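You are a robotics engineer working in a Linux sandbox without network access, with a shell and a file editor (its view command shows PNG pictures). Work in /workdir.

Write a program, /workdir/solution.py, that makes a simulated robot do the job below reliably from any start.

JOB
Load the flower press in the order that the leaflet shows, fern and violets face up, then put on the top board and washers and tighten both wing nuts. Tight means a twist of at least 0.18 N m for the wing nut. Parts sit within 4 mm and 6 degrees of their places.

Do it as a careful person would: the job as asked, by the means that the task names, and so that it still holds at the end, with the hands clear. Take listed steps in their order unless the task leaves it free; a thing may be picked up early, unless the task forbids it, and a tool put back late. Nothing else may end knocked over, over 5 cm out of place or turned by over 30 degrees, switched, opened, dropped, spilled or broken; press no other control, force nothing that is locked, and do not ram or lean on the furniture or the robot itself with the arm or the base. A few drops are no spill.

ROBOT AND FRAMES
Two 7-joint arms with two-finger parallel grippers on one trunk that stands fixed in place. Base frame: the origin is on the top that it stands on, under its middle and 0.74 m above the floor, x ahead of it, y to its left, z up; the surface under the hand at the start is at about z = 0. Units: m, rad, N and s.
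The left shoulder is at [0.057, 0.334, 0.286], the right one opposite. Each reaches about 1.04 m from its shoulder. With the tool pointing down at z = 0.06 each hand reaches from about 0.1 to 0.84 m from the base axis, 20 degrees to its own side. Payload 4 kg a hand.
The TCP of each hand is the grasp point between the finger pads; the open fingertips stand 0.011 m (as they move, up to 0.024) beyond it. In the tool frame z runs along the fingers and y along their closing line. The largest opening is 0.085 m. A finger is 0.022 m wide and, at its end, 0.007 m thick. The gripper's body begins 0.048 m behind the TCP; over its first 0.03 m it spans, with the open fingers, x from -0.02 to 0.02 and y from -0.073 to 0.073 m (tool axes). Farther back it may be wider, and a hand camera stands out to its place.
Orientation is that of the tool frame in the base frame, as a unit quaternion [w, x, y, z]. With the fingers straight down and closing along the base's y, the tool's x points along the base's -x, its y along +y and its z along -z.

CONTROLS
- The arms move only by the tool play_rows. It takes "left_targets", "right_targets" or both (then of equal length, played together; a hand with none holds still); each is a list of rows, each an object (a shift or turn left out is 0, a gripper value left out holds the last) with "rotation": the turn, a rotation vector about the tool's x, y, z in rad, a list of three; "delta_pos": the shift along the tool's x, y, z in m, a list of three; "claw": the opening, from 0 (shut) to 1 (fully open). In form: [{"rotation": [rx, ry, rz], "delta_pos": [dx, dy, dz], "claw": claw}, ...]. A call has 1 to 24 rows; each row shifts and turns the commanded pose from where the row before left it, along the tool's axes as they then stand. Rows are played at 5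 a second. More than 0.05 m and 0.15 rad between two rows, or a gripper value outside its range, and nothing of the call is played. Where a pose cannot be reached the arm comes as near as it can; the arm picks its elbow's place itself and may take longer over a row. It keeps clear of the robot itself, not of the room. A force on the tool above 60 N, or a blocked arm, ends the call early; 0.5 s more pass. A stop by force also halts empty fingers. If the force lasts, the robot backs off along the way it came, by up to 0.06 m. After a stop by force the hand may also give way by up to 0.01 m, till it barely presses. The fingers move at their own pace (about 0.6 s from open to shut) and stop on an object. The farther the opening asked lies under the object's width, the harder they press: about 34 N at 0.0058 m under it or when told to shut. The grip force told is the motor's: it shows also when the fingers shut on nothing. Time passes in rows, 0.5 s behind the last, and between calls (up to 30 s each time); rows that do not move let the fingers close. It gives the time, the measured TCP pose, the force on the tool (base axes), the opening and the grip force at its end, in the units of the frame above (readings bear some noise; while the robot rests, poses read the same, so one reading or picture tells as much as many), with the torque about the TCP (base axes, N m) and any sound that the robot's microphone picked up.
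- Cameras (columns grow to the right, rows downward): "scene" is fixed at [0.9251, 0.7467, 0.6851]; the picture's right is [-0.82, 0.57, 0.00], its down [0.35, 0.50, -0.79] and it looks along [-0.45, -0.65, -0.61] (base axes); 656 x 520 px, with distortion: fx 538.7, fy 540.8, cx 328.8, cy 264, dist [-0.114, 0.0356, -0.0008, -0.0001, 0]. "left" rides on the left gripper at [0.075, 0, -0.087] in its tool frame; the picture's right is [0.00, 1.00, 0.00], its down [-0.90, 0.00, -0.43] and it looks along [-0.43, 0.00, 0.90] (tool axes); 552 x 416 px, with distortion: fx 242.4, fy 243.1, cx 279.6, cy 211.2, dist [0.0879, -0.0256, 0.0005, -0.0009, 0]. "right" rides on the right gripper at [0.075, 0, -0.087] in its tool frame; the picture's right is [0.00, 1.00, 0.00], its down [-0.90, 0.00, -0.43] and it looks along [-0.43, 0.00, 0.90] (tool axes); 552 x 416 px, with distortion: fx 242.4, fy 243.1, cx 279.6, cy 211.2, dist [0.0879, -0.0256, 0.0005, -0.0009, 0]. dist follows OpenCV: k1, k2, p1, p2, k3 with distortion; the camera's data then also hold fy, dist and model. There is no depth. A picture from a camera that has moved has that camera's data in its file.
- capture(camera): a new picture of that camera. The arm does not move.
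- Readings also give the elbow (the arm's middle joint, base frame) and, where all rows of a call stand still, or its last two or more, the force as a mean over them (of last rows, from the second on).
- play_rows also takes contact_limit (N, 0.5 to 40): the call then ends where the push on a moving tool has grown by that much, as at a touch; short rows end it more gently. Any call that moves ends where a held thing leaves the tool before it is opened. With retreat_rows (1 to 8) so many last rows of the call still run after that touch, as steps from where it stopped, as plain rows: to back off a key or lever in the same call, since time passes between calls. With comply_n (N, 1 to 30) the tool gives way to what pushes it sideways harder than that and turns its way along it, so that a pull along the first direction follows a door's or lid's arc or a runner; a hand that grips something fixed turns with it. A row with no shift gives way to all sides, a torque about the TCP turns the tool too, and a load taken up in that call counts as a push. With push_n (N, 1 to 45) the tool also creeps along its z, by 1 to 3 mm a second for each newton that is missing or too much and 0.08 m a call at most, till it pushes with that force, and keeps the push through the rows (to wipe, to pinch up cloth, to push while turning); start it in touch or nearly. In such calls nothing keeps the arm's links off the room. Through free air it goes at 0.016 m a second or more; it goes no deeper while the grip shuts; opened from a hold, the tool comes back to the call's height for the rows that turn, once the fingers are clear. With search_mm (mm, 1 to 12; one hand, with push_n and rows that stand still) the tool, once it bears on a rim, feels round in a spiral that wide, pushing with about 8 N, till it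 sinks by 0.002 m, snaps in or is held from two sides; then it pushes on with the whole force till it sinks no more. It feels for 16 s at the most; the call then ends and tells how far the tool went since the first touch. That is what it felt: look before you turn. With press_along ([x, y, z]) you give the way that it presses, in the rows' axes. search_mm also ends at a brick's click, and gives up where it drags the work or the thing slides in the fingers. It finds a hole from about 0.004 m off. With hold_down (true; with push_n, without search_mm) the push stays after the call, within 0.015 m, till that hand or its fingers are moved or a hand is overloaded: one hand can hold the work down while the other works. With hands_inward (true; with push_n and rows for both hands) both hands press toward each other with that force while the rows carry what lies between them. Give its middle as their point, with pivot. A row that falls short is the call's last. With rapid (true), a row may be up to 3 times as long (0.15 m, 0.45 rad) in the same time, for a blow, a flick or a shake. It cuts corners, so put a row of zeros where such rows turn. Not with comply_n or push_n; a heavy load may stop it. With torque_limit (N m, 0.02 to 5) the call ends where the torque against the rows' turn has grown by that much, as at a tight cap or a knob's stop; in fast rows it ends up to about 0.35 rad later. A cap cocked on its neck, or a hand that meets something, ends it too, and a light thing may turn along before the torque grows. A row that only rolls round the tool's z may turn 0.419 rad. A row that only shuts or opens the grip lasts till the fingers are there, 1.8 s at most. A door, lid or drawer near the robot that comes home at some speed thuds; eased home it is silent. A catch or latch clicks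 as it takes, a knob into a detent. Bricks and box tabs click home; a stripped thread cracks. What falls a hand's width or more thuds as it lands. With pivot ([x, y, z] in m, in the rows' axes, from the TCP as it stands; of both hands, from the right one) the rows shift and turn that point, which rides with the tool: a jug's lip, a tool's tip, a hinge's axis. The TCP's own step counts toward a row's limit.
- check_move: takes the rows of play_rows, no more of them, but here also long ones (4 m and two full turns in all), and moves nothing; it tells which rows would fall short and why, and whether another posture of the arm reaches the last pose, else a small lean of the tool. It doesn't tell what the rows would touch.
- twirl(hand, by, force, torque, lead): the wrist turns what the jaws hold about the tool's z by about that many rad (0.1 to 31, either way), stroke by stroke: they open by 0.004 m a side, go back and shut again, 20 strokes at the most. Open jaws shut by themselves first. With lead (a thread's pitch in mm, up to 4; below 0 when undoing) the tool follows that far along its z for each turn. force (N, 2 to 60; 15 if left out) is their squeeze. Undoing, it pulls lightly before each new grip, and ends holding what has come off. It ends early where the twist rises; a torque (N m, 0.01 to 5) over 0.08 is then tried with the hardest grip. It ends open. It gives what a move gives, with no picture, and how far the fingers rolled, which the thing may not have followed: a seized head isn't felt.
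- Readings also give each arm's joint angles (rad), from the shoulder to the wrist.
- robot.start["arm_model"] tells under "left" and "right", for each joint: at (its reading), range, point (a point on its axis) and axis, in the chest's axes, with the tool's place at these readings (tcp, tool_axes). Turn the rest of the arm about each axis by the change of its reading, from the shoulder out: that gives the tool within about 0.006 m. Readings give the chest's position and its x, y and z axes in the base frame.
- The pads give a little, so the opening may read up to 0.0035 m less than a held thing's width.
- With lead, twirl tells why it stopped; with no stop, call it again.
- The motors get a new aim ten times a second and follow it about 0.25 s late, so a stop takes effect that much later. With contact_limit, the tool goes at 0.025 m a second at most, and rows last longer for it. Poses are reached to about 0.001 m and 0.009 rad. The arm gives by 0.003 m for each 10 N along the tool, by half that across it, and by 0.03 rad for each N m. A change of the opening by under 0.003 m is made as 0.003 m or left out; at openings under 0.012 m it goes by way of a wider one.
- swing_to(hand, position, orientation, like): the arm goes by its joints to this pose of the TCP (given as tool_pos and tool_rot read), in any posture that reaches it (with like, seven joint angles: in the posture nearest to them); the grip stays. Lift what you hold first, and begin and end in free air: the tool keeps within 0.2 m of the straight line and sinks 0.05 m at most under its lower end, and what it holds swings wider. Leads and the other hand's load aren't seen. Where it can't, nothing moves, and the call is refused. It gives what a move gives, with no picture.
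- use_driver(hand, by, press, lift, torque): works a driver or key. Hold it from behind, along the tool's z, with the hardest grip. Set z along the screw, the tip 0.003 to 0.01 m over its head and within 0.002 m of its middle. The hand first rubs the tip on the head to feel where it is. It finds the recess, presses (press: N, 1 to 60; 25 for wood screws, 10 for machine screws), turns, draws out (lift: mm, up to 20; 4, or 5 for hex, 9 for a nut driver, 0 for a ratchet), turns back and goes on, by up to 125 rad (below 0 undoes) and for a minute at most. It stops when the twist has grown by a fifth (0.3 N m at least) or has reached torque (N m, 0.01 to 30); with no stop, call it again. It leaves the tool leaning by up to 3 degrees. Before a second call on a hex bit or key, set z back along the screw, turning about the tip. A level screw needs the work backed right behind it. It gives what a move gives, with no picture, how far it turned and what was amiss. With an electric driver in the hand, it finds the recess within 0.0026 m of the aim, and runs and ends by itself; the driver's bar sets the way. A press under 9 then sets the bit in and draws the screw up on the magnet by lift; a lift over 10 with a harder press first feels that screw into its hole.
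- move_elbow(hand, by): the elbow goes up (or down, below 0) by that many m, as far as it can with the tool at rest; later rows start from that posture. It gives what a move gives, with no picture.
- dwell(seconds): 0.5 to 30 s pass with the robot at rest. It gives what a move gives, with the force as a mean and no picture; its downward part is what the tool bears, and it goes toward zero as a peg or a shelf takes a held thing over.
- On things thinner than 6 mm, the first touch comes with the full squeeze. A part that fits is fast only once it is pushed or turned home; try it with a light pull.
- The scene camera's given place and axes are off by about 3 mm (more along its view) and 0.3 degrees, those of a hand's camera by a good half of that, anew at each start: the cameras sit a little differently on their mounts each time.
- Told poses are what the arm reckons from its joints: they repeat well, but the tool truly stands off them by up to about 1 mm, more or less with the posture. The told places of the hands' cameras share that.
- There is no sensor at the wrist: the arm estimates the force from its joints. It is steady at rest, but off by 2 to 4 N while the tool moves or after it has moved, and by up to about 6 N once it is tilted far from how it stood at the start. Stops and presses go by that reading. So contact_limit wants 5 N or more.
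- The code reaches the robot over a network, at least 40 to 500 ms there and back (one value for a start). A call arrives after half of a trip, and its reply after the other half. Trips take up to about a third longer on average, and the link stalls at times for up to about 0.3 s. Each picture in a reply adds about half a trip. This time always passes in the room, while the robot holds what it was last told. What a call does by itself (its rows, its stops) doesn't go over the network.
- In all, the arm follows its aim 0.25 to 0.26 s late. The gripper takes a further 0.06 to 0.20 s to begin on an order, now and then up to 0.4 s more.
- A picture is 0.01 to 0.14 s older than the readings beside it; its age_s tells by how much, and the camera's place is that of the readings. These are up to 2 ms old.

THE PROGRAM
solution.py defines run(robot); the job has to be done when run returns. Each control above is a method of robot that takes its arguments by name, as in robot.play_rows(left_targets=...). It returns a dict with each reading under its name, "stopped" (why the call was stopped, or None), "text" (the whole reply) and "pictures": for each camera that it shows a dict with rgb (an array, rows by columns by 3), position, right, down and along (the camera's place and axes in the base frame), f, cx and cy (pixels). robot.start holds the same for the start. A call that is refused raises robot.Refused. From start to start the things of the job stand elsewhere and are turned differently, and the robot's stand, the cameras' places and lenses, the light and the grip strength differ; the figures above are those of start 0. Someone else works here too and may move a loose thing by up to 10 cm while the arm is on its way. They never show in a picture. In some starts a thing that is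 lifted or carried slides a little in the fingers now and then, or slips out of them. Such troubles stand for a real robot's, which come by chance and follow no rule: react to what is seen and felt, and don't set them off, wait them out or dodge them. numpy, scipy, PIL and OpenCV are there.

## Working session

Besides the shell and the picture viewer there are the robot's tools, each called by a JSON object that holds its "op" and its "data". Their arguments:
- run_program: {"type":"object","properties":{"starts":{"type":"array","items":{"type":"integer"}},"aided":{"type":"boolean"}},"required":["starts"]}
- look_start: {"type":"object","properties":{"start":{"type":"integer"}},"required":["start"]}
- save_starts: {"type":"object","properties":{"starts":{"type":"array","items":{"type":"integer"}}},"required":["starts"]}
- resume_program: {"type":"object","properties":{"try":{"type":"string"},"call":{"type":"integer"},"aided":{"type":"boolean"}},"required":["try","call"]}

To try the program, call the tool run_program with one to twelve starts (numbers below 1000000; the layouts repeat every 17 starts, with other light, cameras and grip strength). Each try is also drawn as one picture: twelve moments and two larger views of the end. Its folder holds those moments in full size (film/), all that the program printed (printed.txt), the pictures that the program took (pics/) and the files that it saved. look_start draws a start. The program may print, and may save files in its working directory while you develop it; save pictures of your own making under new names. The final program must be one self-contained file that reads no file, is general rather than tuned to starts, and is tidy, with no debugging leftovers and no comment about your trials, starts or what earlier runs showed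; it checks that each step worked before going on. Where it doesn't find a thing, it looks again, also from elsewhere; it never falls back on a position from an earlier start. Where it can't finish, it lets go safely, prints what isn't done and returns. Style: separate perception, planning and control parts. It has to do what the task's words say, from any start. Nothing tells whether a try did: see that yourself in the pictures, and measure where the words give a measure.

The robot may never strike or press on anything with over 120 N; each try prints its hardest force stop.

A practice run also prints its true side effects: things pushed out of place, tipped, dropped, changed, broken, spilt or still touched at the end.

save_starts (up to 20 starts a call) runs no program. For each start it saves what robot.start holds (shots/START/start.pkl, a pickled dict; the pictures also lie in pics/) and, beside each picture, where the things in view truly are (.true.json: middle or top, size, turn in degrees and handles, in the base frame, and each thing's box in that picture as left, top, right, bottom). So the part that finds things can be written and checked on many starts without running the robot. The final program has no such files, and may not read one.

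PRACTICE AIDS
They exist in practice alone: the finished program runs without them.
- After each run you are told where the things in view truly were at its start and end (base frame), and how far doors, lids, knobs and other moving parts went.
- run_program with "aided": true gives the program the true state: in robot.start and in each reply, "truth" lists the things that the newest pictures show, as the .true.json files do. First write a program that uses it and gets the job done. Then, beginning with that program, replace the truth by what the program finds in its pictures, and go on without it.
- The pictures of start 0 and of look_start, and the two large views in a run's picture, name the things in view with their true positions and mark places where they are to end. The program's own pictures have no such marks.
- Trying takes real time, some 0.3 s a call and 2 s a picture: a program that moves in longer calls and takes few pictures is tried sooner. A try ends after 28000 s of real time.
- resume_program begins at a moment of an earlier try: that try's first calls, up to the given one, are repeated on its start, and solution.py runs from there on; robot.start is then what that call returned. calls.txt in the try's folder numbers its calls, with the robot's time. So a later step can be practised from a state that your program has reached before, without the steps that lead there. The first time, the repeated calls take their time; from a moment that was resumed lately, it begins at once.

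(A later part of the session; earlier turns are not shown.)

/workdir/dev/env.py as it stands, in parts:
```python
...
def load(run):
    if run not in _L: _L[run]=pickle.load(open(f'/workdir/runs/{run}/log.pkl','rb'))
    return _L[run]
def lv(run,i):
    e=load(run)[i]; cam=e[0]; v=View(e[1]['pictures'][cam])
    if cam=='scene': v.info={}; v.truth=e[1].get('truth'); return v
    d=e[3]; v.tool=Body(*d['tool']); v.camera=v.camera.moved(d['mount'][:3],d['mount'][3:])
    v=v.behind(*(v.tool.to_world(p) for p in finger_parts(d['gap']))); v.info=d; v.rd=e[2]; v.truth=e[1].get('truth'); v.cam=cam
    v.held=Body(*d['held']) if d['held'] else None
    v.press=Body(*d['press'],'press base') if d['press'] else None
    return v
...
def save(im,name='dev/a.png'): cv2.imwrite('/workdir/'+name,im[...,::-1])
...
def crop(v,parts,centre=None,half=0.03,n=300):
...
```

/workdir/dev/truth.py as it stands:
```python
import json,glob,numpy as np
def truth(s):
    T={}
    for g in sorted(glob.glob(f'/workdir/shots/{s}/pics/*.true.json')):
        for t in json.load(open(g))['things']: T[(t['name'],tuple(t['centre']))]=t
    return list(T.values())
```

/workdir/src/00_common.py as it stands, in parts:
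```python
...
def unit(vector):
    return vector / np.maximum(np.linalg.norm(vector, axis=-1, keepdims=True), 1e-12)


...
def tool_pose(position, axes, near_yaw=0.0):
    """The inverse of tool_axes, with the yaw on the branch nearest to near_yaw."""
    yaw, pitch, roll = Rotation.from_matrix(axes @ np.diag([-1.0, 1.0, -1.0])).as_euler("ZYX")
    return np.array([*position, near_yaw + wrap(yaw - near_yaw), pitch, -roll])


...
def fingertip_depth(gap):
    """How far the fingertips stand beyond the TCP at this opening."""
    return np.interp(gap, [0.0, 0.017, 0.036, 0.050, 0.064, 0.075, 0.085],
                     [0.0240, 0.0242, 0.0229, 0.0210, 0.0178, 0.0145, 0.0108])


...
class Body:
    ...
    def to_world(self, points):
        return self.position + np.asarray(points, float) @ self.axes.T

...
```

```bash
cd /workdir; cat dev/env.py; cat dev/trace.py
```

```text
import glob,sys,pickle,time
sys.path.insert(0,'/workdir/dev')
exec(''.join(open(f).read() for f in sorted(glob.glob('/workdir/src/*.py'))))
from sheet import tile
from truth import truth
np.set_printoptions(precision=2,suppress=True,linewidth=200)
def hand_view(pic,gap=0.085):
    v=View(pic); v.gap=gap
    m=Body(CAMERA_OFFSET,np.column_stack([[0,1,0],unit(np.array([-0.9017,0,-0.4324])),unit(np.array([-0.4324,0,0.9017]))]))
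    ax=v.camera.axes@m.axes.T; v.tool=Body(v.camera.position-ax@CAMERA_OFFSET,ax); return v
def draw_box(im,view,b,col=(0,255,0),k=1):
    pts,_=box_outline(b.kind,b.to_local(view.eye))
    for p in view.project(b.to_world(pts)): cv2.circle(im,tuple(((p+0.5)*k-0.5).round().astype(int).tolist()),1,col,-1)
_L={}
def load(run):
    if run not in _L: _L[run]=pickle.load(open(f'/workdir/runs/{run}/log.pkl','rb'))
    return _L[run]
def lv(run,i):
    e=load(run)[i]; cam=e[0]; v=View(e[1]['pictures'][cam])
    if cam=='scene': v.info={}; v.truth=e[1].get('truth'); return v
    d=e[3]; v.tool=Body(*d['tool']); v.camera=v.camera.moved(d['mount'][:3],d['mount'][3:])
    v=v.behind(*(v.tool.to_world(p) for p in finger_parts(d['gap']))); v.info=d; v.rd=e[2]; v.truth=e[1].get('truth'); v.cam=cam
    v.held=Body(*d['held']) if d['held'] else None
    v.press=Body(*d['press'],'press base') if d['press'] else None
    return v
def up(v,k=2): return cv2.resize(np.clip(v.rgb,0,255).astype(np.uint8),None,fx=k,fy=k,interpolation=cv2.INTER_CUBIC)
def save(im,name='dev/a.png'): cv2.imwrite('/workdir/'+name,im[...,::-1])
def F(x): return f"<{x.kind} {np.round(x.position*1000,1)} y{np.degrees(x.yaw):.1f} t{np.degrees(x.tilt):.1f} s{x.score:.2f}>" if x is not None else 'None'
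def tr(v,name): return [t for t in (v.truth or []) if t['name']==name]
def show_edges(v,body,reach=0.006,k=2):
    im=up(v,k); im[cv2.resize(v.hidden,im.shape[1::-1],interpolation=cv2.INTER_NEAREST)>0,2]=200
    e=find_edges(v,body,reach); draw_box(im,v,body,k=k)
    if e:
        for p,w in zip(e.pixels,e.weights): cv2.circle(im,tuple(((p+0.5)*k-0.5).round().astype(int).tolist()),2,(255,int(255*(1-w)),0),-1)
    return im
def crop(v,parts,centre=None,half=0.03,n=300):
    c=v.project(centre if centre is not None else middle_of(parts[0])); s=v.pixel_size(centre if centre is not None else middle_of(parts[0])); z=n/(2*half/s)
    pix=c+ (np.stack(np.meshgrid(*[np.arange(n)]*2),-1)-n/2)/z
    im=cv2.remap(np.clip(v.rgb,0,255).astype(np.uint8),pix[...,0].astype(np.float32),pix[...,1].astype(np.float32),cv2.INTER_CUBIC)
    im=np.clip(255*(im/255.)**0.7,0,255).astype(np.uint8)
    for part,col in zip(parts,[(0,255,0),(0,255,255),(255,0,255)]):
        for piece in BRASS_SHAPES[part.kind]:
            q=((v.project(part.to_world(piece))-c)*z+n/2).astype(np.float32)
            cv2.polylines(im,[np.int32(cv2.convexHull(q)*16)],True,col,1,cv2.LINE_AA,4)
    return im
def layout_of(s,stack=True):
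    T=truth(s); L=Layout()
    t=[t for t in T if 'base' in t['name']][0]; L.press=Body.level(*t['centre'][:2],0.02,np.radians(t['yaw']),'press base')
    st=pickle.load(open(f'/workdir/shots/{s}/start.pkl','rb')); v=View(st['pictures']['scene']); L.leaflet=find_leaflet(v)
    for t in T:
        if 'rack' in t['name']:
            r=Body.level(*t['centre'][:2],RACK_SIZE[2],np.radians(t['yaw']),'rack')
            if sum(r.to_local(q['centre'])[0] for q in T if q['name'] in LAYER_SIZE and np.linalg.norm(r.position-q['centre'])<0.17)<0: r.axes=r.axes@turn_z(np.pi)
            L.racks.append(r)
    if stack: L.stack=['vent card','fern blotter','cover blotter','vent card','violet blotter','cover blotter','vent card','top board']
    return L


# ---- dev tracing ----
import pickle, time, traceback, functools
np.set_printoptions(precision=1, suppress=True, linewidth=220)
W0=time.time(); LOG=[]; OUT=open('trace.txt','w'); G={}
def T(*a):
    print(f"{G['rd'].get('time_s',0):6.1f} w{time.time()-W0:5.0f}",*a,file=OUT,flush=True)
def fmt(x):
    if isinstance(x,Body): return f"<{x.kind} {x.position*1000} y{np.degrees(x.yaw):.1f} t{np.degrees(x.tilt):.1f} r{np.degrees(np.arcsin(np.clip(x.axes[2,0],-1,1))):.0f} s{x.score:.2f}>"
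    if isinstance(x,Arm): return x.name
    if isinstance(x,View): return f"V{getattr(x,'idx','')}"
    if isinstance(x,Option): return f"Opt({x.arm.name} {fmt(x.free[0])} c{x.cost:.0f})"
    if isinstance(x,Grasp): return f"Grasp({fmt(x.pose)} feel={x.feel} c{x.cost:.0f})"
    if isinstance(x,np.ndarray) and x.shape==(6,): return f"{x[:3]*1000}{np.degrees(x[3:])}"
    if isinstance(x,(float,np.floating)): return f"{x:.4f}"
    if isinstance(x,(tuple,list)): return '('+','.join(fmt(i) for i in x)+')'
    if callable(x) or hasattr(x,'__next__'): return '..'
    return str(x)
def traced(owner,name,extra=None,args=True):
    f=globals()[name] if owner is None else getattr(owner,name)
    @functools.wraps(f)
    def g(*a,**k):
        A=' '.join(fmt(x) for x in a if not isinstance(x,(Hands,Scout,Job))) if args else ''
        try: r=f(*a,**k)
        except Trouble as e:
            T('!!',name,A,type(e).__name__,e); raise
        T(name,A,'->',fmt(r),extra(*a) if extra else ''); return r
    if owner is None: globals()[name]=g
    else: setattr(owner,name,g)
class Spy:
    def __init__(s,r): s.r=r; s.start=r.start; s.Refused=getattr(r,'Refused',Exception)
    def __getattr__(s,n):
        def f(**k):
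            r=getattr(s.r,n)(**k)
            if n=='capture':
                LOG.append((k['camera'],r,{a:b for a,b in G['rd'].items() if a not in('pictures','truth','text','arm_model')}))
            elif n=='check_move':
                if 'every row' not in r['text']: T('   check:',r['text'][:200].replace('\n',' '))
            elif n=='dwell': pass
            elif n!='play_rows' or 'search_mm' in k: T('   ',n,r.get('stopped'),r['text'][:r['text'].find('time_s')][:500].replace('\n',' '))
            elif r.get('stopped') and 'as much as was asked' not in r['stopped']: T('    stop',r['stopped'][:150])
            G['calls']=G.get('calls',0)+1
            if 'microphone' in r['text'] or 'sound' in r['text'] or 'heard' in r['text']: T('    SOUND',[l for l in r['text'].split('\n') if 'sound' in l or 'heard' in l])
            return r
        return f
_look=Arm.look
def look(self):
    v=_look(self); v.idx=len(LOG)-1
    LOG[-1]+=(dict(mount=self.mount.copy(),gap=self.gap,tool=(v.tool.position,v.tool.axes),held=self.held and (self.held.position,self.held.axes,self.held.kind),press=(self.layout.press.position,self.layout.press.axes) if self.layout.press else None,stack=list(self.layout.stack)),)
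    return v
Arm.look=look
def TRACE():
    traced(None,'begin',lambda *a:'',False)
    traced(Arm,'settle',lambda s,p:'err '+fmt(s.pose-near_to(s.command,p)))
    traced(Arm,'lower',lambda s,p,*a:'err '+fmt(s.pose-near_to(s.command,p))+' F'+str(s.reading('wrist_force')))
    traced(Arm,'let_go',lambda s,*a:fmt(s.pose-s.command)+f' gap {s.gap}'); traced(Arm,'shut',lambda s,w,*a,**k:f"gap {s.gap} F {s.reading('finger_force')} {fmt(s.pose)}"); traced(Arm,'sweep'); traced(Arm,'turn_tight',lambda s,*a:fmt(s.pose));  traced(Arm,'take_over'); traced(Arm,'hold',lambda s,*a:fmt(s.held)); traced(Arm,'feel_round',lambda s:fmt(s.pose)+' F'+str(s.reading('wrist_force')))
    traced(Arm,'close_on',lambda s,g,*_:f"gap {s.gap} F {s.reading('finger_force')} J {np.array(s.reading('joint angles'))}")
    traced(Scout,'survey',lambda s:fmt([s.layout.leaflet,s.layout.press,*s.layout.racks])+str(len(s.layout.layers)))
    traced(Scout,'calibrate',lambda s,a:str(a.mount*1000))
    traced(Scout,'measure_press',lambda s,v:fmt(s.layout.press))
    traced(Scout,'search_press'); traced(Scout,'examine_layer'); traced(None,'find_fallen'); traced(None,'stud_in_bore'); traced(Arm,'note_miss',lambda s:fmt(s.held)); traced(Arm,'feels_tight'); traced(Arm,'spin',lambda s,*a:f"{fmt(s.pose)} gap {s.gap} Tz {s.reading('wrist_torque')[2]} F {s.reading('wrist_force')} j7 {s.reading('joint angles')[6]}"); traced(Scout,'brass_spots'); traced(Scout,'note_stacked'); traced(Scout,'pinpoint_stud',lambda s,*a:fmt(s.layout.press)); 
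    for n in ('measure_nut_on_stud','steady_press','has_gone_on','measure_brass','seen_on_stud','put_aside','set_down','hand_over'): traced(Hands,n)
    traced(Hands,'watch_held',lambda s,a:fmt(a.held)+f" p{np.degrees(upright_pitch(a.held)):.1f}")
    traced(Hands,'lift',lambda s,a,*_:fmt(a.held),False)
    for n in ('load_layer','put_on_stud','tighten','check_nut'): traced(Job,n,lambda *a:'======')
def plain(x):
    if isinstance(x,Body): return ('B',x.position.tolist(),x.axes.tolist(),x.kind,float(x.score))
    if isinstance(x,np.ndarray): return ('A',x.tolist())
    if isinstance(x,list): return [plain(i) for i in x]
    return x
def unplain(x):
    if isinstance(x,tuple): return Body(np.array(x[1]),np.array(x[2]),x[3],x[4]) if x[0]=='B' else np.array(x[1])
    if isinstance(x,list): return [unplain(i) for i in x]
    return x
def state(job):
    return dict(layout={k:plain(v) for k,v in vars(job.layout).items()},brass=plain(job.scout.brass),
                arms=[{k:plain(getattr(a,k)) for k in ('offset','command','mount','held','parked')} for a in job.arms])
def restore(job,s):
    for k,v in s['layout'].items(): setattr(job.layout,k,unplain(v))
    job.scout.brass=unplain(s['brass'])
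    for a,d in zip(job.arms,s['arms']):
        for k,v in d.items(): setattr(a,k,unplain(v))
STATES={}
_persist=Job.persist
def persist(self,step,*a):
    STATES[G.get('calls',0)]=state(self); T('@call',G.get('calls',0),step.__name__,*a); return _persist(self,step,*a)
Job.persist=persist
_init=Job.__init__
def init(self,robot):
    _init(self,robot); G['rd']=self.arms[0].readings; G['job']=self
Job.__init__=init
_run=run
def run(robot):
    G['rd']={}; TRACE(); t0=time.process_time()
    try: (G.get('main') or _run)(Spy(robot))
    except Exception: traceback.print_exc(file=OUT); print(traceback.format_exc()[-200:])
    finally:
        print('robot time',G['rd'].get('time_s'),'cpu',round(time.process_time()-t0),'pics',len(LOG)); OUT.flush()
        pickle.dump(LOG,open('log.pkl','wb')); pickle.dump(STATES,open('states.pkl','wb'))
```

```bash
cd /workdir; cat > /tmp/a.py <<'E'
exec(open('/workdir/dev/env.py').read())
import re
for s in (0,5,4):
    run=f'037_start{s}'; print(run)
    rows=[l for l in open(f'runs/{run}/trace.txt') if '###' in l and ' V' in l]
    for l in rows[:22]:
        m=re.search(r'### (\S+) (\S+) (\S+) (\S+) (\S+) V(\d+)',l); i=int(m[6]); v=lv(run,i)
        ws=[t for t in (v.truth or []) if t['name']=='washer']
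        key=[k for k in ws[0].keys()] if ws else None
        if not ws: print('none'); continue
        w=min(ws,key=lambda t:np.linalg.norm(np.array(t.get('middle',t.get('centre')))-v.tool.position))
        if l is rows[0]: print(w)
        c=np.array(w.get('middle',w.get('centre'))); p=tool_pose(v.tool.position,v.tool.axes)
        A=v.tool.axes; sg=min((1,-1),key=lambda s:(A@[s*0.011,0,0])[2]); corner=v.tool.to_world([sg*0.011,0,fingertip_depth(0.018)])
        d=c-corner; inward=-unit((A@[sg,0,0])*[1,1,0])
        yaw=[w[k] for k in w if 'turn' in k or 'yaw' in k][0]
        print(m[1],m[2],m[3],'true off %.1f side %.1f cz %.1f'%(d@inward*1000,d@A[:,1]*1000,corner[2]*1000),'relyaw %.0f'%((yaw-np.degrees(p[3]))%45), '%.0f'%((yaw-np.degrees(p[3]))%360),l.split('|')[2].strip())
E
python3 /tmp/a.py
```

```text
037_start0
{'name': 'washer', 'centre': [0.55, 0.098, 0.001], 'size': [0.018, 0.018, 0.002], 'yaw': 162.0, 'tilt': 0, 'foot_top_z': [0.0, 0.002]}
lost:pitch 0.2 0.0018 true off 1.7 side 0.4 cz -0.5 relyaw 27 342 z-0.7 g16.4 f17.0
miss 0.34 0.0006 true off 0.9 side 0.0 cz -0.3 relyaw 0 315 z0.6 g15.2 f0.4
miss 0.2 0.0006 true off 1.1 side 0.8 cz -0.5 relyaw 0 315 z1.4 g12.0 f0.0
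lost:lift 0.5 0.003 true off 2.0 side 1.1 cz -0.2 relyaw 44 314 z0.2 g12.4 f3.7
miss 0.34 0.0018 true off 1.3 side 0.6 cz -0.3 relyaw 0 315 z1.0 g10.4 f0.0
miss 0.5 0.0006 true off 1.3 side -0.6 cz -0.6 relyaw 0 315 z-0.3 g15.2 f0.4
miss 0.34 0.0018 true off 1.9 side 0.7 cz -0.4 relyaw 44 314 z0.6 g14.8 f0.6
miss 0.2 0.003 true off 3.3 side 0.3 cz -0.4 relyaw 45 315 z1.0 g14.8 f0.0
miss 0.2 0.0006 true off 1.8 side -0.1 cz -0.7 relyaw 44 314 z1.3 g14.0 f0.2
miss 0.34 0.0006 true off -0.3 side 0.0 cz -0.3 relyaw 44 314 z0.5 g14.8 f0.1
miss 0.2 0.003 true off 3.3 side 0.9 cz -0.6 relyaw 43 313 z1.2 g12.0 f0.0
miss 0.34 0.0018 true off 1.9 side -0.1 cz -0.5 relyaw 43 313 z0.3 g15.2 f0.6
miss 0.34 0.0042 true off 4.2 side 0.1 cz -0.5 relyaw 44 314 z-0.2 g14.8 f0.1
miss 0.2 0.0018 true off 1.2 side 1.0 cz -0.5 relyaw 44 314 z0.5 g15.2 f0.8
miss 0.34 0.0042 true off 4.5 side -0.1 cz -0.5 relyaw 44 314 z-0.2 g15.6 f0.1
miss 0.2 0.0006 true off 1.7 side 1.0 cz -0.4 relyaw 44 314 z1.1 g12.4 f0.1
miss 0.5 0.0018 true off 2.1 side 0.8 cz -0.5 relyaw 44 314 z0.2 g14.4 f1.1
miss 0.5 0.0042 true off 4.9 side 0.4 cz -0.5 relyaw 44 314 z-0.3 g14.4 f0.0
miss 0.34 0.0006 true off 1.3 side 0.8 cz -0.4 relyaw 2 317 z1.3 g11.2 f0.0
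miss 0.5 0.0006 true off 0.3 side -0.1 cz -0.5 relyaw 2 317 z-0.3 g15.2 f0.9
miss 0.5 0.0042 true off 4.5 side 0.1 cz -0.3 relyaw 1 316 z1.3 g12.4 f1.8
miss 0.34 0.0018 true off 2.6 side 1.1 cz -0.4 relyaw 1 316 z0.2 g15.6 f0.3
037_start5
{'name': 'washer', 'centre': [0.51, 0.081, 0.001], 'size': [0.018, 0.018, 0.002], 'yaw': -26.0, 'tilt': 0, 'foot_top_z': [0.0, 0.002]}
lost:pitch 0.2 0.0018 true off 0.7 side -0.1 cz -0.1 relyaw 19 244 z-0.2 g16.4 f5.5
miss 0.34 0.0042 true off 3.9 side 0.1 cz -0.1 relyaw 45 270 z-0.3 g14.9 f0.4
miss 0.5 0.0042 true off 3.9 side 0.5 cz -0.0 relyaw 44 269 z-0.1 g13.3 f1.1
miss 0.2 0.003 true off 3.2 side 0.5 cz -0.2 relyaw 43 268 z1.0 g11.2 f0.2
miss 0.34 0.0018 true off 1.9 side 0.6 cz -0.2 relyaw 43 268 z1.2 g15.2 f0.0
miss 0.2 0.0042 true off 4.2 side 0.3 cz -0.1 relyaw 43 268 z0.3 g13.6 f0.0
miss 0.34 0.0042 true off 3.2 side 0.3 cz -0.0 relyaw 43 268 z0.0 g14.9 f0.9
miss 0.34 0.0006 true off -0.2 side 0.2 cz 0.1 relyaw 42 267 z0.3 g15.5 f0.4
miss 0.5 0.0006 true off 0.4 side 0.5 cz -0.1 relyaw 43 268 z0.3 g13.9 f2.2
miss 0.34 0.0006 true off 0.5 side 0.1 cz 0.0 relyaw 43 268 z0.7 g14.9 f0.2
miss 0.2 0.0006 true off -0.5 side 0.0 cz 0.0 relyaw 43 268 z1.2 g15.2 f0.0
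miss 0.34 0.003 true off 2.3 side 0.3 cz -0.0 relyaw 41 266 z-0.1 g15.5 f1.0
miss 0.34 0.0018 true off 0.6 side 0.4 cz -0.1 relyaw 41 266 z0.8 g14.3 f1.7
miss 0.5 0.003 true off 2.1 side -0.1 cz -0.0 relyaw 41 266 z0.7 g12.7 f2.2
miss 0.5 0.0006 true off 0.5 side 0.5 cz 0.1 relyaw 42 267 z1.1 g14.9 f0.2
miss 0.34 0.0042 true off 4.0 side 0.5 cz -0.1 relyaw 43 268 z-0.3 g14.3 f0.3
miss 0.5 0.0042 true off 3.7 side 0.7 cz -0.2 relyaw 43 268 z0.1 g14.3 f0.5
miss 0.5 0.0006 true off 0.1 side 0.5 cz -0.0 relyaw 43 268 z0.8 g13.9 f2.1
miss 0.34 0.0042 true off 4.3 side 0.0 cz 0.0 relyaw 43 268 z-0.3 g14.9 f0.1
miss 0.2 0.0018 true off 1.0 side 0.6 cz 0.1 relyaw 43 268 z1.3 g13.9 f0.2
miss 0.34 0.003 true off 1.7 side 1.2 cz -0.1 relyaw 43 268 z0.3 g14.3 f0.8
miss 0.5 0.003 true off 3.6 side 1.1 cz -0.0 relyaw 43 268 z-0.2 g15.2 f0.8
037_start4
{'name': 'washer', 'centre': [0.55, 0.061, 0.001], 'size': [0.018, 0.018, 0.002], 'yaw': 81.0, 'tilt': 0, 'foot_top_z': [0.0, 0.002]}
miss 0.34 0.0006 true off 0.3 side -0.3 cz 1.1 relyaw 36 261 z1.1 g14.3 f0.0
miss 0.5 0.0018 true off 1.1 side -1.5 cz 1.0 relyaw 30 255 z-0.1 g13.9 f0.2
miss 0.5 0.0042 true off 4.4 side 0.0 cz 0.8 relyaw 33 258 z-0.3 g15.6 f0.7
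miss 0.5 0.0042 true off 3.1 side -0.2 cz 0.9 relyaw 33 258 z-0.0 g15.6 f1.3
miss 0.2 0.003 true off 3.8 side -0.3 cz 0.8 relyaw 34 259 z0.8 g15.3 f0.0
miss 0.34 0.0006 true off 0.7 side -0.2 cz 0.9 relyaw 34 259 z-0.2 g16.3 f2.3
miss 0.5 0.0006 true off -0.3 side -0.8 cz 1.1 relyaw 31 256 z1.1 g14.3 f0.1
miss 0.5 0.0042 true off 4.6 side -1.7 cz 1.0 relyaw 29 254 z-0.0 g14.3 f0.5
miss 0.34 0.0006 true off 0.6 side -0.5 cz 1.0 relyaw 31 256 z-0.0 g16.3 f2.5
lost:pitch 0.5 0.003 true off 2.2 side -1.1 cz 0.7 relyaw 24 249 z-0.3 g16.3 f14.8
```

```bash
cd /workdir; grep -h "close_on.*washer" runs/03[01246]_*/trace.txt | sed -e 's/.*Grasp(//' | cut -c1-170 | head -40; cat > /tmp/a.py <<'E'
exec(open('/workdir/dev/env.py').read())
ims=[]
for run,i in (('037_start0',12),('037_start0',13),('037_start0',15),('037_start0',16),('037_start5',10),('037_start5',13)):
    v=lv(run,i); ws=[t for t in (v.truth or []) if t['name']=='washer']
    w=min(ws,key=lambda t:np.linalg.norm(np.array(t['centre'])-v.tool.position)); print(w['yaw'],np.degrees(tool_pose(v.tool.position,v.tool.axes)[3]))
    ims.append(crop(v,[],np.array(w['centre']),0.016,400))
save(np.vstack([np.hstack(ims[:3]),np.hstack(ims[3:])]))
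E
python3 /tmp/a.py
```

```text
[421.8 468.2  33.8][-150.    0.   -0.] feel=False c0) <washer [421.8 468.2  14.2] y-0.0 t0.0 r0 s0.89> -> None gap 0.0164 F 32.2 J [-0.1  0.6  0.3  2.1 -0.4  0.5  0.2]
[567.9 -14.7  27.4][45.  19.5  0. ] feel=True c93) <washer [568.4 -14.2   0. ] y-0.0 t0.0 r0 s0.90> Trouble the fingers did not shut on it squarely
[644.5 -18.3  27.4][-75.   19.5   0. ] feel=True c93) <washer [644.7 -19.    0. ] y0.0 t0.0 r0 s0.88> -> None gap 0.0164 F 18.0 J [ 0.2  1.1 -0.3  1.  -0.   1.   1.5]
[ 427.5 -285.7   33.8][180.   0.  -0.] feel=False c0) <washer [ 427.5 -285.7   14.2] y-0.0 t0.0 r0 s0.89> -> None gap 0.018 F 33.6 J [ 0.3  0.6  0.2  2.1 -0.3  0.4  0.2]
[508.1  55.2  27.4][-0.  19.5 -0. ] feel=True c93) <washer [508.9  55.2   0. ] y-0.0 t0.0 r0 s0.92> Trouble the fingers did not shut on it squarely
[683.3 274.7  33.8][-105.    0.   -0.] feel=False c0) <washer [683.3 274.7  14.2] y-0.0 t0.0 r0 s0.90> -> None gap 0.0167 F 33.6 J [ 0.3  1.   0.4  1.1 -0.4  1.1 -1.2]
[ 172.4 -248.8   33.8][90.  0. -0.] feel=False c0) <washer [ 172.4 -248.8   14.2] y0.0 t0.0 r0 s0.87> -> None gap 0.0181 F 30.5 J [ 1.2  1.  -0.3  1.3  0.3  0.9 -0. ]
[690.2 301.8  33.8][-105.    0.   -0.] feel=False c0) <washer [690.2 301.8  14.2] y0.0 t0.0 r0 s0.88> -> None gap 0.0164 F 43.4 J [ 0.1  1.   0.2  1.1 -0.2  1.  -1.2]
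[ 144.5 -233.    33.8][-120.    0.   -0.] feel=False c0) <washer [ 144.5 -233.    14.2] y-0.0 t0.0 r0 s0.89> -> None gap 0.0167 F 43.5 J [ 1.5  0.9  0.2  1.4 -0.2  0.9 -2
[504.8 -99.2  26.6][165.    9.7  -0. ] feel=True c155) <washer [500.3 -98.    0. ] y0.0 t0.0 r0 s0.87> Trouble the fingers did not shut on it squarely
[501.2 -97.8  27.4][135.   19.5  -0. ] feel=True c101) <washer [500.7 -97.2   0. ] y-0.0 t0.0 r0 s0.90> Trouble the fingers did not shut on it squarely
[498.  -95.7  27.4][-45.   19.5  -0. ] feel=True c93) <washer [498.5 -96.2   0. ] y0.0 t0.0 r0 s0.92> -> None gap 0.0164 F 16.2 J [ 0.   0.9 -0.5  1.5  0.1  0.9  1.9]
[410.3  -1.3  75. ][-150.3    8.9    1. ] feel=True c86) <washer [406.4  -3.2  49.9] y-0.4 t10.7 r-10 s0.77> Trouble the fingers did not shut on it squarely
[408.9  -9.   75.6][90.  19.5  0. ] feel=True c93) <washer [408.9  -8.2  48.2] y-0.0 t0.0 r0 s0.86> Trouble the fingers did not shut on it squarely
[408.   -9.9  75.6][-105.    19.5   -0. ] feel=True c93) <washer [407.8 -10.7  48.2] y0.0 t0.0 r0 s0.81> -> None gap 0.0161 F 16.3 J [ 0.4  0.6 -0.2  2.  -0.4  0.3  1. ]
162.0 179.83901676992073
162.0 179.92462147714258
135.0 179.9864958812742
135.0 179.8795281377347
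-26.0 90.23641962885195
0.0 90.22728602774842
```

View /workdir/dev/a.png

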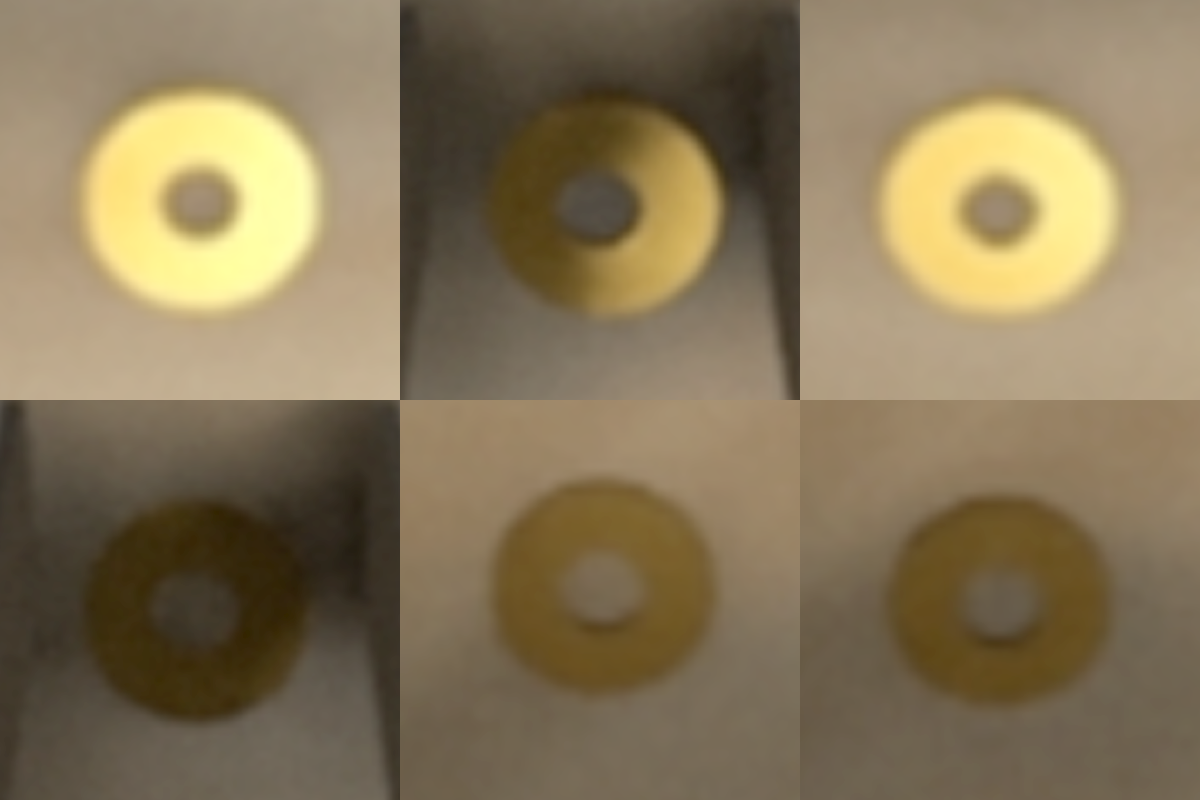

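```bash
cd /workdir; cat > /tmp/a.py <<'E'
exec(open('/workdir/dev/env.py').read())
import re,collections
tab=collections.defaultdict(list)
for s in (0,3,4,5):
    run=f'035_start{s}'; L=load(run)
    times=[e[2].get('time_s',0) for e in L]
    for l in open(f'runs/{run}/trace.txt'):
        m=re.search(r'^\s*(\S+) w.*### (OK|ride|drop|flip) (\S+) (\S+) (\S+) (.*)',l)
        if not m: continue
        t=float(m[1]); parts=m[6].split('|'); n=len(parts)
        cand=[i for i,x in enumerate(times) if x<t and L[i][0]!='scene' and not L[i][3]['held']]
        v=lv(run,cand[-1]); ws=[w for w in (v.truth or []) if w['name']=='washer']
        if not ws: continue
        w=min(ws,key=lambda w:np.linalg.norm(np.array(w['centre'])-v.tool.position))
        rel=abs((w['yaw']-np.degrees(tool_pose(v.tool.position,v.tool.axes)[3]))%45-22.5)
        g,f=[float(x[1:]) for x in parts[-1].split()[1:3]]
        held=15.8<g<18.5 and f>1.5 and m[2]=='OK'
        tab[(float(m[3]),float(m[4]),float(m[5]))].append(f"{'+' if held else 'd' if m[2]=='drop' else '-'}{rel:.0f}")
for k in sorted(tab): print(k,' '.join(tab[k]))
E
python3 /tmp/a.py; sed -n '/^class Planner/,$p' src/20_planning.py
```

```text
(0.0, -0.0015, 0.0) -22 -21 -2
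(0.0, -0.0015, 0.0142) -1 d21 -0
(0.0, -0.0015, 0.0152) -2 d22 -1 d2
(0.0, -0.0002, 0.0) -2 -20 -1
(0.0, -0.0002, 0.0142) -8 -20 -0 -1
(0.0, -0.0002, 0.0152) d0 d0 d1
(0.0, 0.0003, 0.0) -0 -20 -1 -1
(0.0, 0.0003, 0.0142) -0 -22 -9 -1
(0.0, 0.0003, 0.0152) d2 -22 d2 d8
(0.1, -0.0015, 0.0) d1 -21 d1 d0
(0.1, -0.0015, 0.0142) -20 -8
(0.1, -0.0015, 0.0152) +1 -13 d6 +0
(0.1, -0.0002, 0.0) -12 +0 -7
(0.1, -0.0002, 0.0142) -1 -21 +0 d1
(0.1, -0.0002, 0.0152) +1 -20 d0 +1
(0.1, 0.0003, 0.0) -22 -22 -1 -0
(0.1, 0.0003, 0.0142) -22 d21 d13 -2
(0.1, 0.0003, 0.0152) +0 d19 d0 d0
(0.2, -0.0015, 0.0) -20 +0
(0.2, -0.0015, 0.0142) -21 +0 d6
(0.2, -0.0015, 0.0152) +1 -21 +0
(0.2, -0.0002, 0.0) +1 -20 +0
(0.2, -0.0002, 0.0142) -21 +0 +0
(0.2, -0.0002, 0.0152) +0 -20 +1 +0
(0.2, 0.0003, 0.0) -1 -21 -0
(0.2, 0.0003, 0.0142) -0 -0
(0.2, 0.0003, 0.0152) -0 -20 +0 +1
(0.45, -0.0015, 0.0) -21 -13
(0.45, -0.0015, 0.0142) +4 -19 +1 +0
(0.45, -0.0015, 0.0152) -0 -21 +0
(0.45, -0.0002, 0.0) +4 -8 +1 +1
(0.45, -0.0002, 0.0142) +0 -22 +0 +2
(0.45, -0.0002, 0.0152) -1 -21 +1
(0.45, 0.0003, 0.0) +0 -21 +1 -7
(0.45, 0.0003, 0.0142) d5 -12 -0 +2
(0.45, 0.0003, 0.0152) -21 -2
class Planner:
    """Plans for one arm, with the other arm standing still."""
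    side: int
    kinematics: Kinematics
    layout: Layout
    other_arm: list = field(default_factory=list)   # capsules (end, end, radius)
    gap: float = MAX_GAP
    load: Body = None                               # a carried layer, in tool axes

    def clearance(self, poses, at_work=False, elbows=None):
        """For each pose, the room that is left beyond the safety margins; negative is too near.

        At work, the fingers are meant to be among the things on the table and are not checked.
        """
        poses = np.atleast_2d(poses)
        spheres = hand_spheres(self.gap)
        if self.load:
            along = np.linspace(-1, 1, 4) * (LAYER_SIZE[self.load.kind][0] / 2 - 0.018)
            spheres = np.vstack([[(*self.load.to_world([x, 0, 0.003]), 0.032) for x in along], spheres])
        fingers = 8 if self.load else 4
        hand = poses[:, None, :3] + np.einsum("nij,kj->nki", tool_axes(poses), spheres[:, :3])
        elbow, wrist = reference_posture(self.side, poses)[:2]
        elbow, root = elbow if elbows is None else elbows, shoulder(self.side)
        links = [wrist + share * (elbow - wrist) for share in (0.2, 0.4, 0.6, 0.8, 1.0)]
        links += [elbow + share * (root - elbow) for share in (0.25, 0.5)]
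        points = np.concatenate([hand, np.stack(links, axis=1)], axis=1)
        radii = np.concatenate([spheres[:, 3], np.full(len(links), 0.047)])

        room = np.full(points.shape[:2], np.inf)
        fixed = [(np.array([-0.01, 0, 0.0]), np.array([-0.01, 0, 0.06]), 0.058),
                 (np.array([-0.01, 0, 0.0]), np.array([-0.10, 0, 0.9]), 0.03)]
        for a, b, radius in fixed + self.other_arm:
            room = np.minimum(room, capsule_distance(points, a, b, radius) - 0.012)
        own = np.minimum(capsule_distance(hand, root * [1, 1, 0], root, 0.048),
                         [capsule_distance(h, root, e, 0.047) for h, e in zip(hand, elbow)])
        room[:, :len(spheres)] = np.minimum(room[:, :len(spheres)], own - 0.012)
        if self.layout.leaflet is not None:
            room = np.minimum(room, leaflet_distance(points, self.layout.leaflet) - 0.014)
        low = self.low_things(points) - 0.004
        low[:, :fingers if at_work else fingers - 4] = np.inf
        return (np.minimum(room, low) - radii).min(axis=1)

    def low_things(self, points):
        layout = self.layout
        distance = points[..., 2] - layout.floor
        for rack in layout.racks:
            distance = np.minimum(distance, box_distance(points, rack, [RACK_SIZE[0] / 2, RACK_SIZE[1] / 2, 0.008]))
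        for layer in layout.layers:
            half = np.array(LAYER_SIZE[layer.kind]) * [0.5, 0.5, 0]
            distance = np.minimum(distance, box_distance(points, layer, half))
        if layout.press is not None:
            distance = np.minimum(distance, box_distance(points, layout.press, [0.098, 0.038, 0.030]))
            for stud in studs_of(layout.press):
                distance = np.minimum(distance, capsule_distance(points, stud - 0.02 * UP, stud, 0.012))
        return distance

    def in_reach(self, poses):
        _, _, reach, bend, _ = reference_posture(self.side, np.atleast_2d(poses))
        return ((reach > REACH_RANGE[0]) & (reach < REACH_RANGE[1]) & (upper_arm_lean(self.side, poses) > 0.1)
                & (bend > WRIST_BEND_RANGE[0]) & (bend < WRIST_BEND_RANGE[1]))

    def allows(self, poses, at_work=False):
        """Whether the arm can take all these poses."""
        return bool(self.in_reach(poses).all() and self.clearance(poses, at_work).min() > 0)

    def effort(self, start, roll, goals):
        """About how many rows it takes from start, where the hand's roll is roll, through these goals.

        The roll runs from 0 to a full turn, which is the last joint's range.
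        """
        rolls = reference_posture(self.side, np.array(goals))[4] % (2 * np.pi)
        legs = np.diff([start, *goals], axis=0)
        swings = np.hypot(np.diff(rolls, prepend=roll), legs[:, 4])
        cramped = max(0.0, np.abs(rolls - np.pi).max() - 2.5)
        return np.maximum(np.linalg.norm(legs[:, :3], axis=1) / ROW_SHIFT, swings / ROW_TURN).sum() + 25 * cramped

    def passage(self, waypoints, joints, slack, at_work=False):
        """The joint angles at the end of these waypoints, or None if the way is not free."""
        poses = path_poses(waypoints, 0.025, 0.15)
        if self.clearance(poses, at_work).min() < slack:
            return None
        followed = self.kinematics.follow(joints, poses)
        return followed[0] if followed and self.clearance(poses, at_work, followed[1]).min() > slack - 0.006 else None

    def detours(self, start, end):
        """Lists of waypoints that may lead from start to end."""
        ways = [[]] + [[raised(pose, max(0.0, height - pose[2])) for pose in (start, end)]
                       for height in (TRAVEL_HEIGHT, 0.2, HIGH_TRAVEL)]
        level = max(start[2], end[2], TRAVEL_HEIGHT)
        for place in itertools.product((0.3, 0.42, 0.55), (-0.36, -0.18, 0.0, 0.18, 0.36), (level, HIGH_TRAVEL)):
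            early, late = (np.array([*place, pose[3], 0, 0]) for pose in (start, end))
            if self.in_reach(early)[0]:
                ways += [[(early + late) / 2], [early], [late], [early, late],
                         [raised(start, place[2] - start[2]), (early + late) / 2, raised(end, place[2] - end[2])]]
        way_out, way_in = self.step_out(start), self.step_out(end)
        return ways + [way_out + way + way_in for way in ways if way_out or way_in]

    def step_out(self, pose):
        """For a cramped pose, a list with the roomiest pose near it; else an empty one."""
        around = [backed(pose, 0.08)] + [shifted(pose, shift) for up in (0.0, 0.05) for shift in ring(0.06, up, 8)]
        room = np.where(self.in_reach(around), self.clearance(around), -np.inf)
        return [around[room.argmax()]] * int(self.clearance(pose)[0] < min(0.02, room.max()))

    def routes(self, start, joints, goal, tries=12):
        """Yields free ways from start to goal, the quickest first, each with the joint angles at its end."""
        def is_free(way):
            poses = path_poses(way, 0.04, 0.3)
            return upper_arm_lean(self.side, poses).min() > least_lean and self.clearance(poses).min() > slack

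        slack = min(0.0, self.clearance([start, goal]).min() - 0.001)
        least_lean = min(0.06, upper_arm_lean(self.side, [start, goal]).min() - 0.01)
        bearings = [np.arctan2(*(pose[:3] - shoulder(self.side))[1::-1]) for pose in (start, goal)]
        options = []
        for winding in (-1, 0, 1):
            end = np.array([*goal[:3], start[3] + wrap(goal[3] - start[3]) + 2 * np.pi * winding, *goal[4:]])
            last_joint = abs(joints[6] - self.side * (end[3] - start[3] - wrap(bearings[1] - bearings[0])))
            if last_joint < np.pi + 1.6:
                ways = sorted(([start, *way, end] for way in self.detours(start, end)), key=path_cost)
                free = itertools.islice(filter(is_free, ways), tries)
                options.append(zip(itertools.repeat(25 * max(0.0, last_joint - 2.5)), free))
        for _, way in heapq.merge(*options, key=lambda option: option[0] + path_cost(option[1])):
            end_joints = self.passage(way, joints, slack)
            if end_joints is not None:
                yield way[1:], end_joints

    def can_work(self, start, joints, work):
        """Whether the arm gets from start straight through these poses among the things on the table."""
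        waypoints = list(itertools.accumulate(work, near_to, initial=start))
        slack = min(0.0, self.clearance(waypoints, at_work=True).min()) - 0.004
        return self.passage(waypoints, joints, slack, at_work=True) is not None

    def approaches(self, start, joints, free, work):
        """Yields ways to the first of the free poses from which the arm can go on to the others and do the work."""
        for way, end_joints in itertools.islice(self.routes(start, joints, free[0]), 4):
            if (next(self.approaches(way[-1], end_joints, free[1:], work), None) if free[1:]
                    else self.can_work(way[-1], end_joints, work)):
                yield way


def studs_of(press):
    """The tops of both studs; the press's own point is the middle of its base's top."""
    return press.to_world([[s * STUD_OFFSET, 0, STUD_TOP - BASE_SIZE[2]] for s in (-1, 1)])


def leg_rows(a, b, shift=ROW_SHIFT, swing=ROW_TURN):
    tilting = np.abs(b[4:] - a[4:]).sum()
    return max(np.linalg.norm(b[:3] - a[:3]) / shift, np.hypot(b[3] - a[3], tilting) / swing)


def path_rows(waypoints):
    return sum(leg_rows(a, b) for a, b in zip(waypoints, waypoints[1:]))


def path_cost(waypoints):
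    return path_rows(waypoints) + 2 * len(waypoints)


def path_poses(waypoints, shift=ROW_SHIFT, swing=ROW_TURN):
    """The waypoints with evenly spaced poses between them."""
    poses = [waypoints[0][None]]
    for a, b in zip(waypoints, waypoints[1:]):
        steps = int(np.ceil(leg_rows(a, b, shift, swing) - 1e-6))
        poses.append(np.linspace(a, b, steps + 1)[1:])
    return np.vstack(poses)


def viewpoint(target, distance, yaw, pitch):
    """The tool pose at which the hand's camera looks at target from that distance."""
    pose = np.array([0, 0, 0, yaw, pitch, 0.0])
    return shifted(pose, target - tool_axes(pose) @ (CAMERA_OFFSET + distance * CAMERA_AXIS))
```

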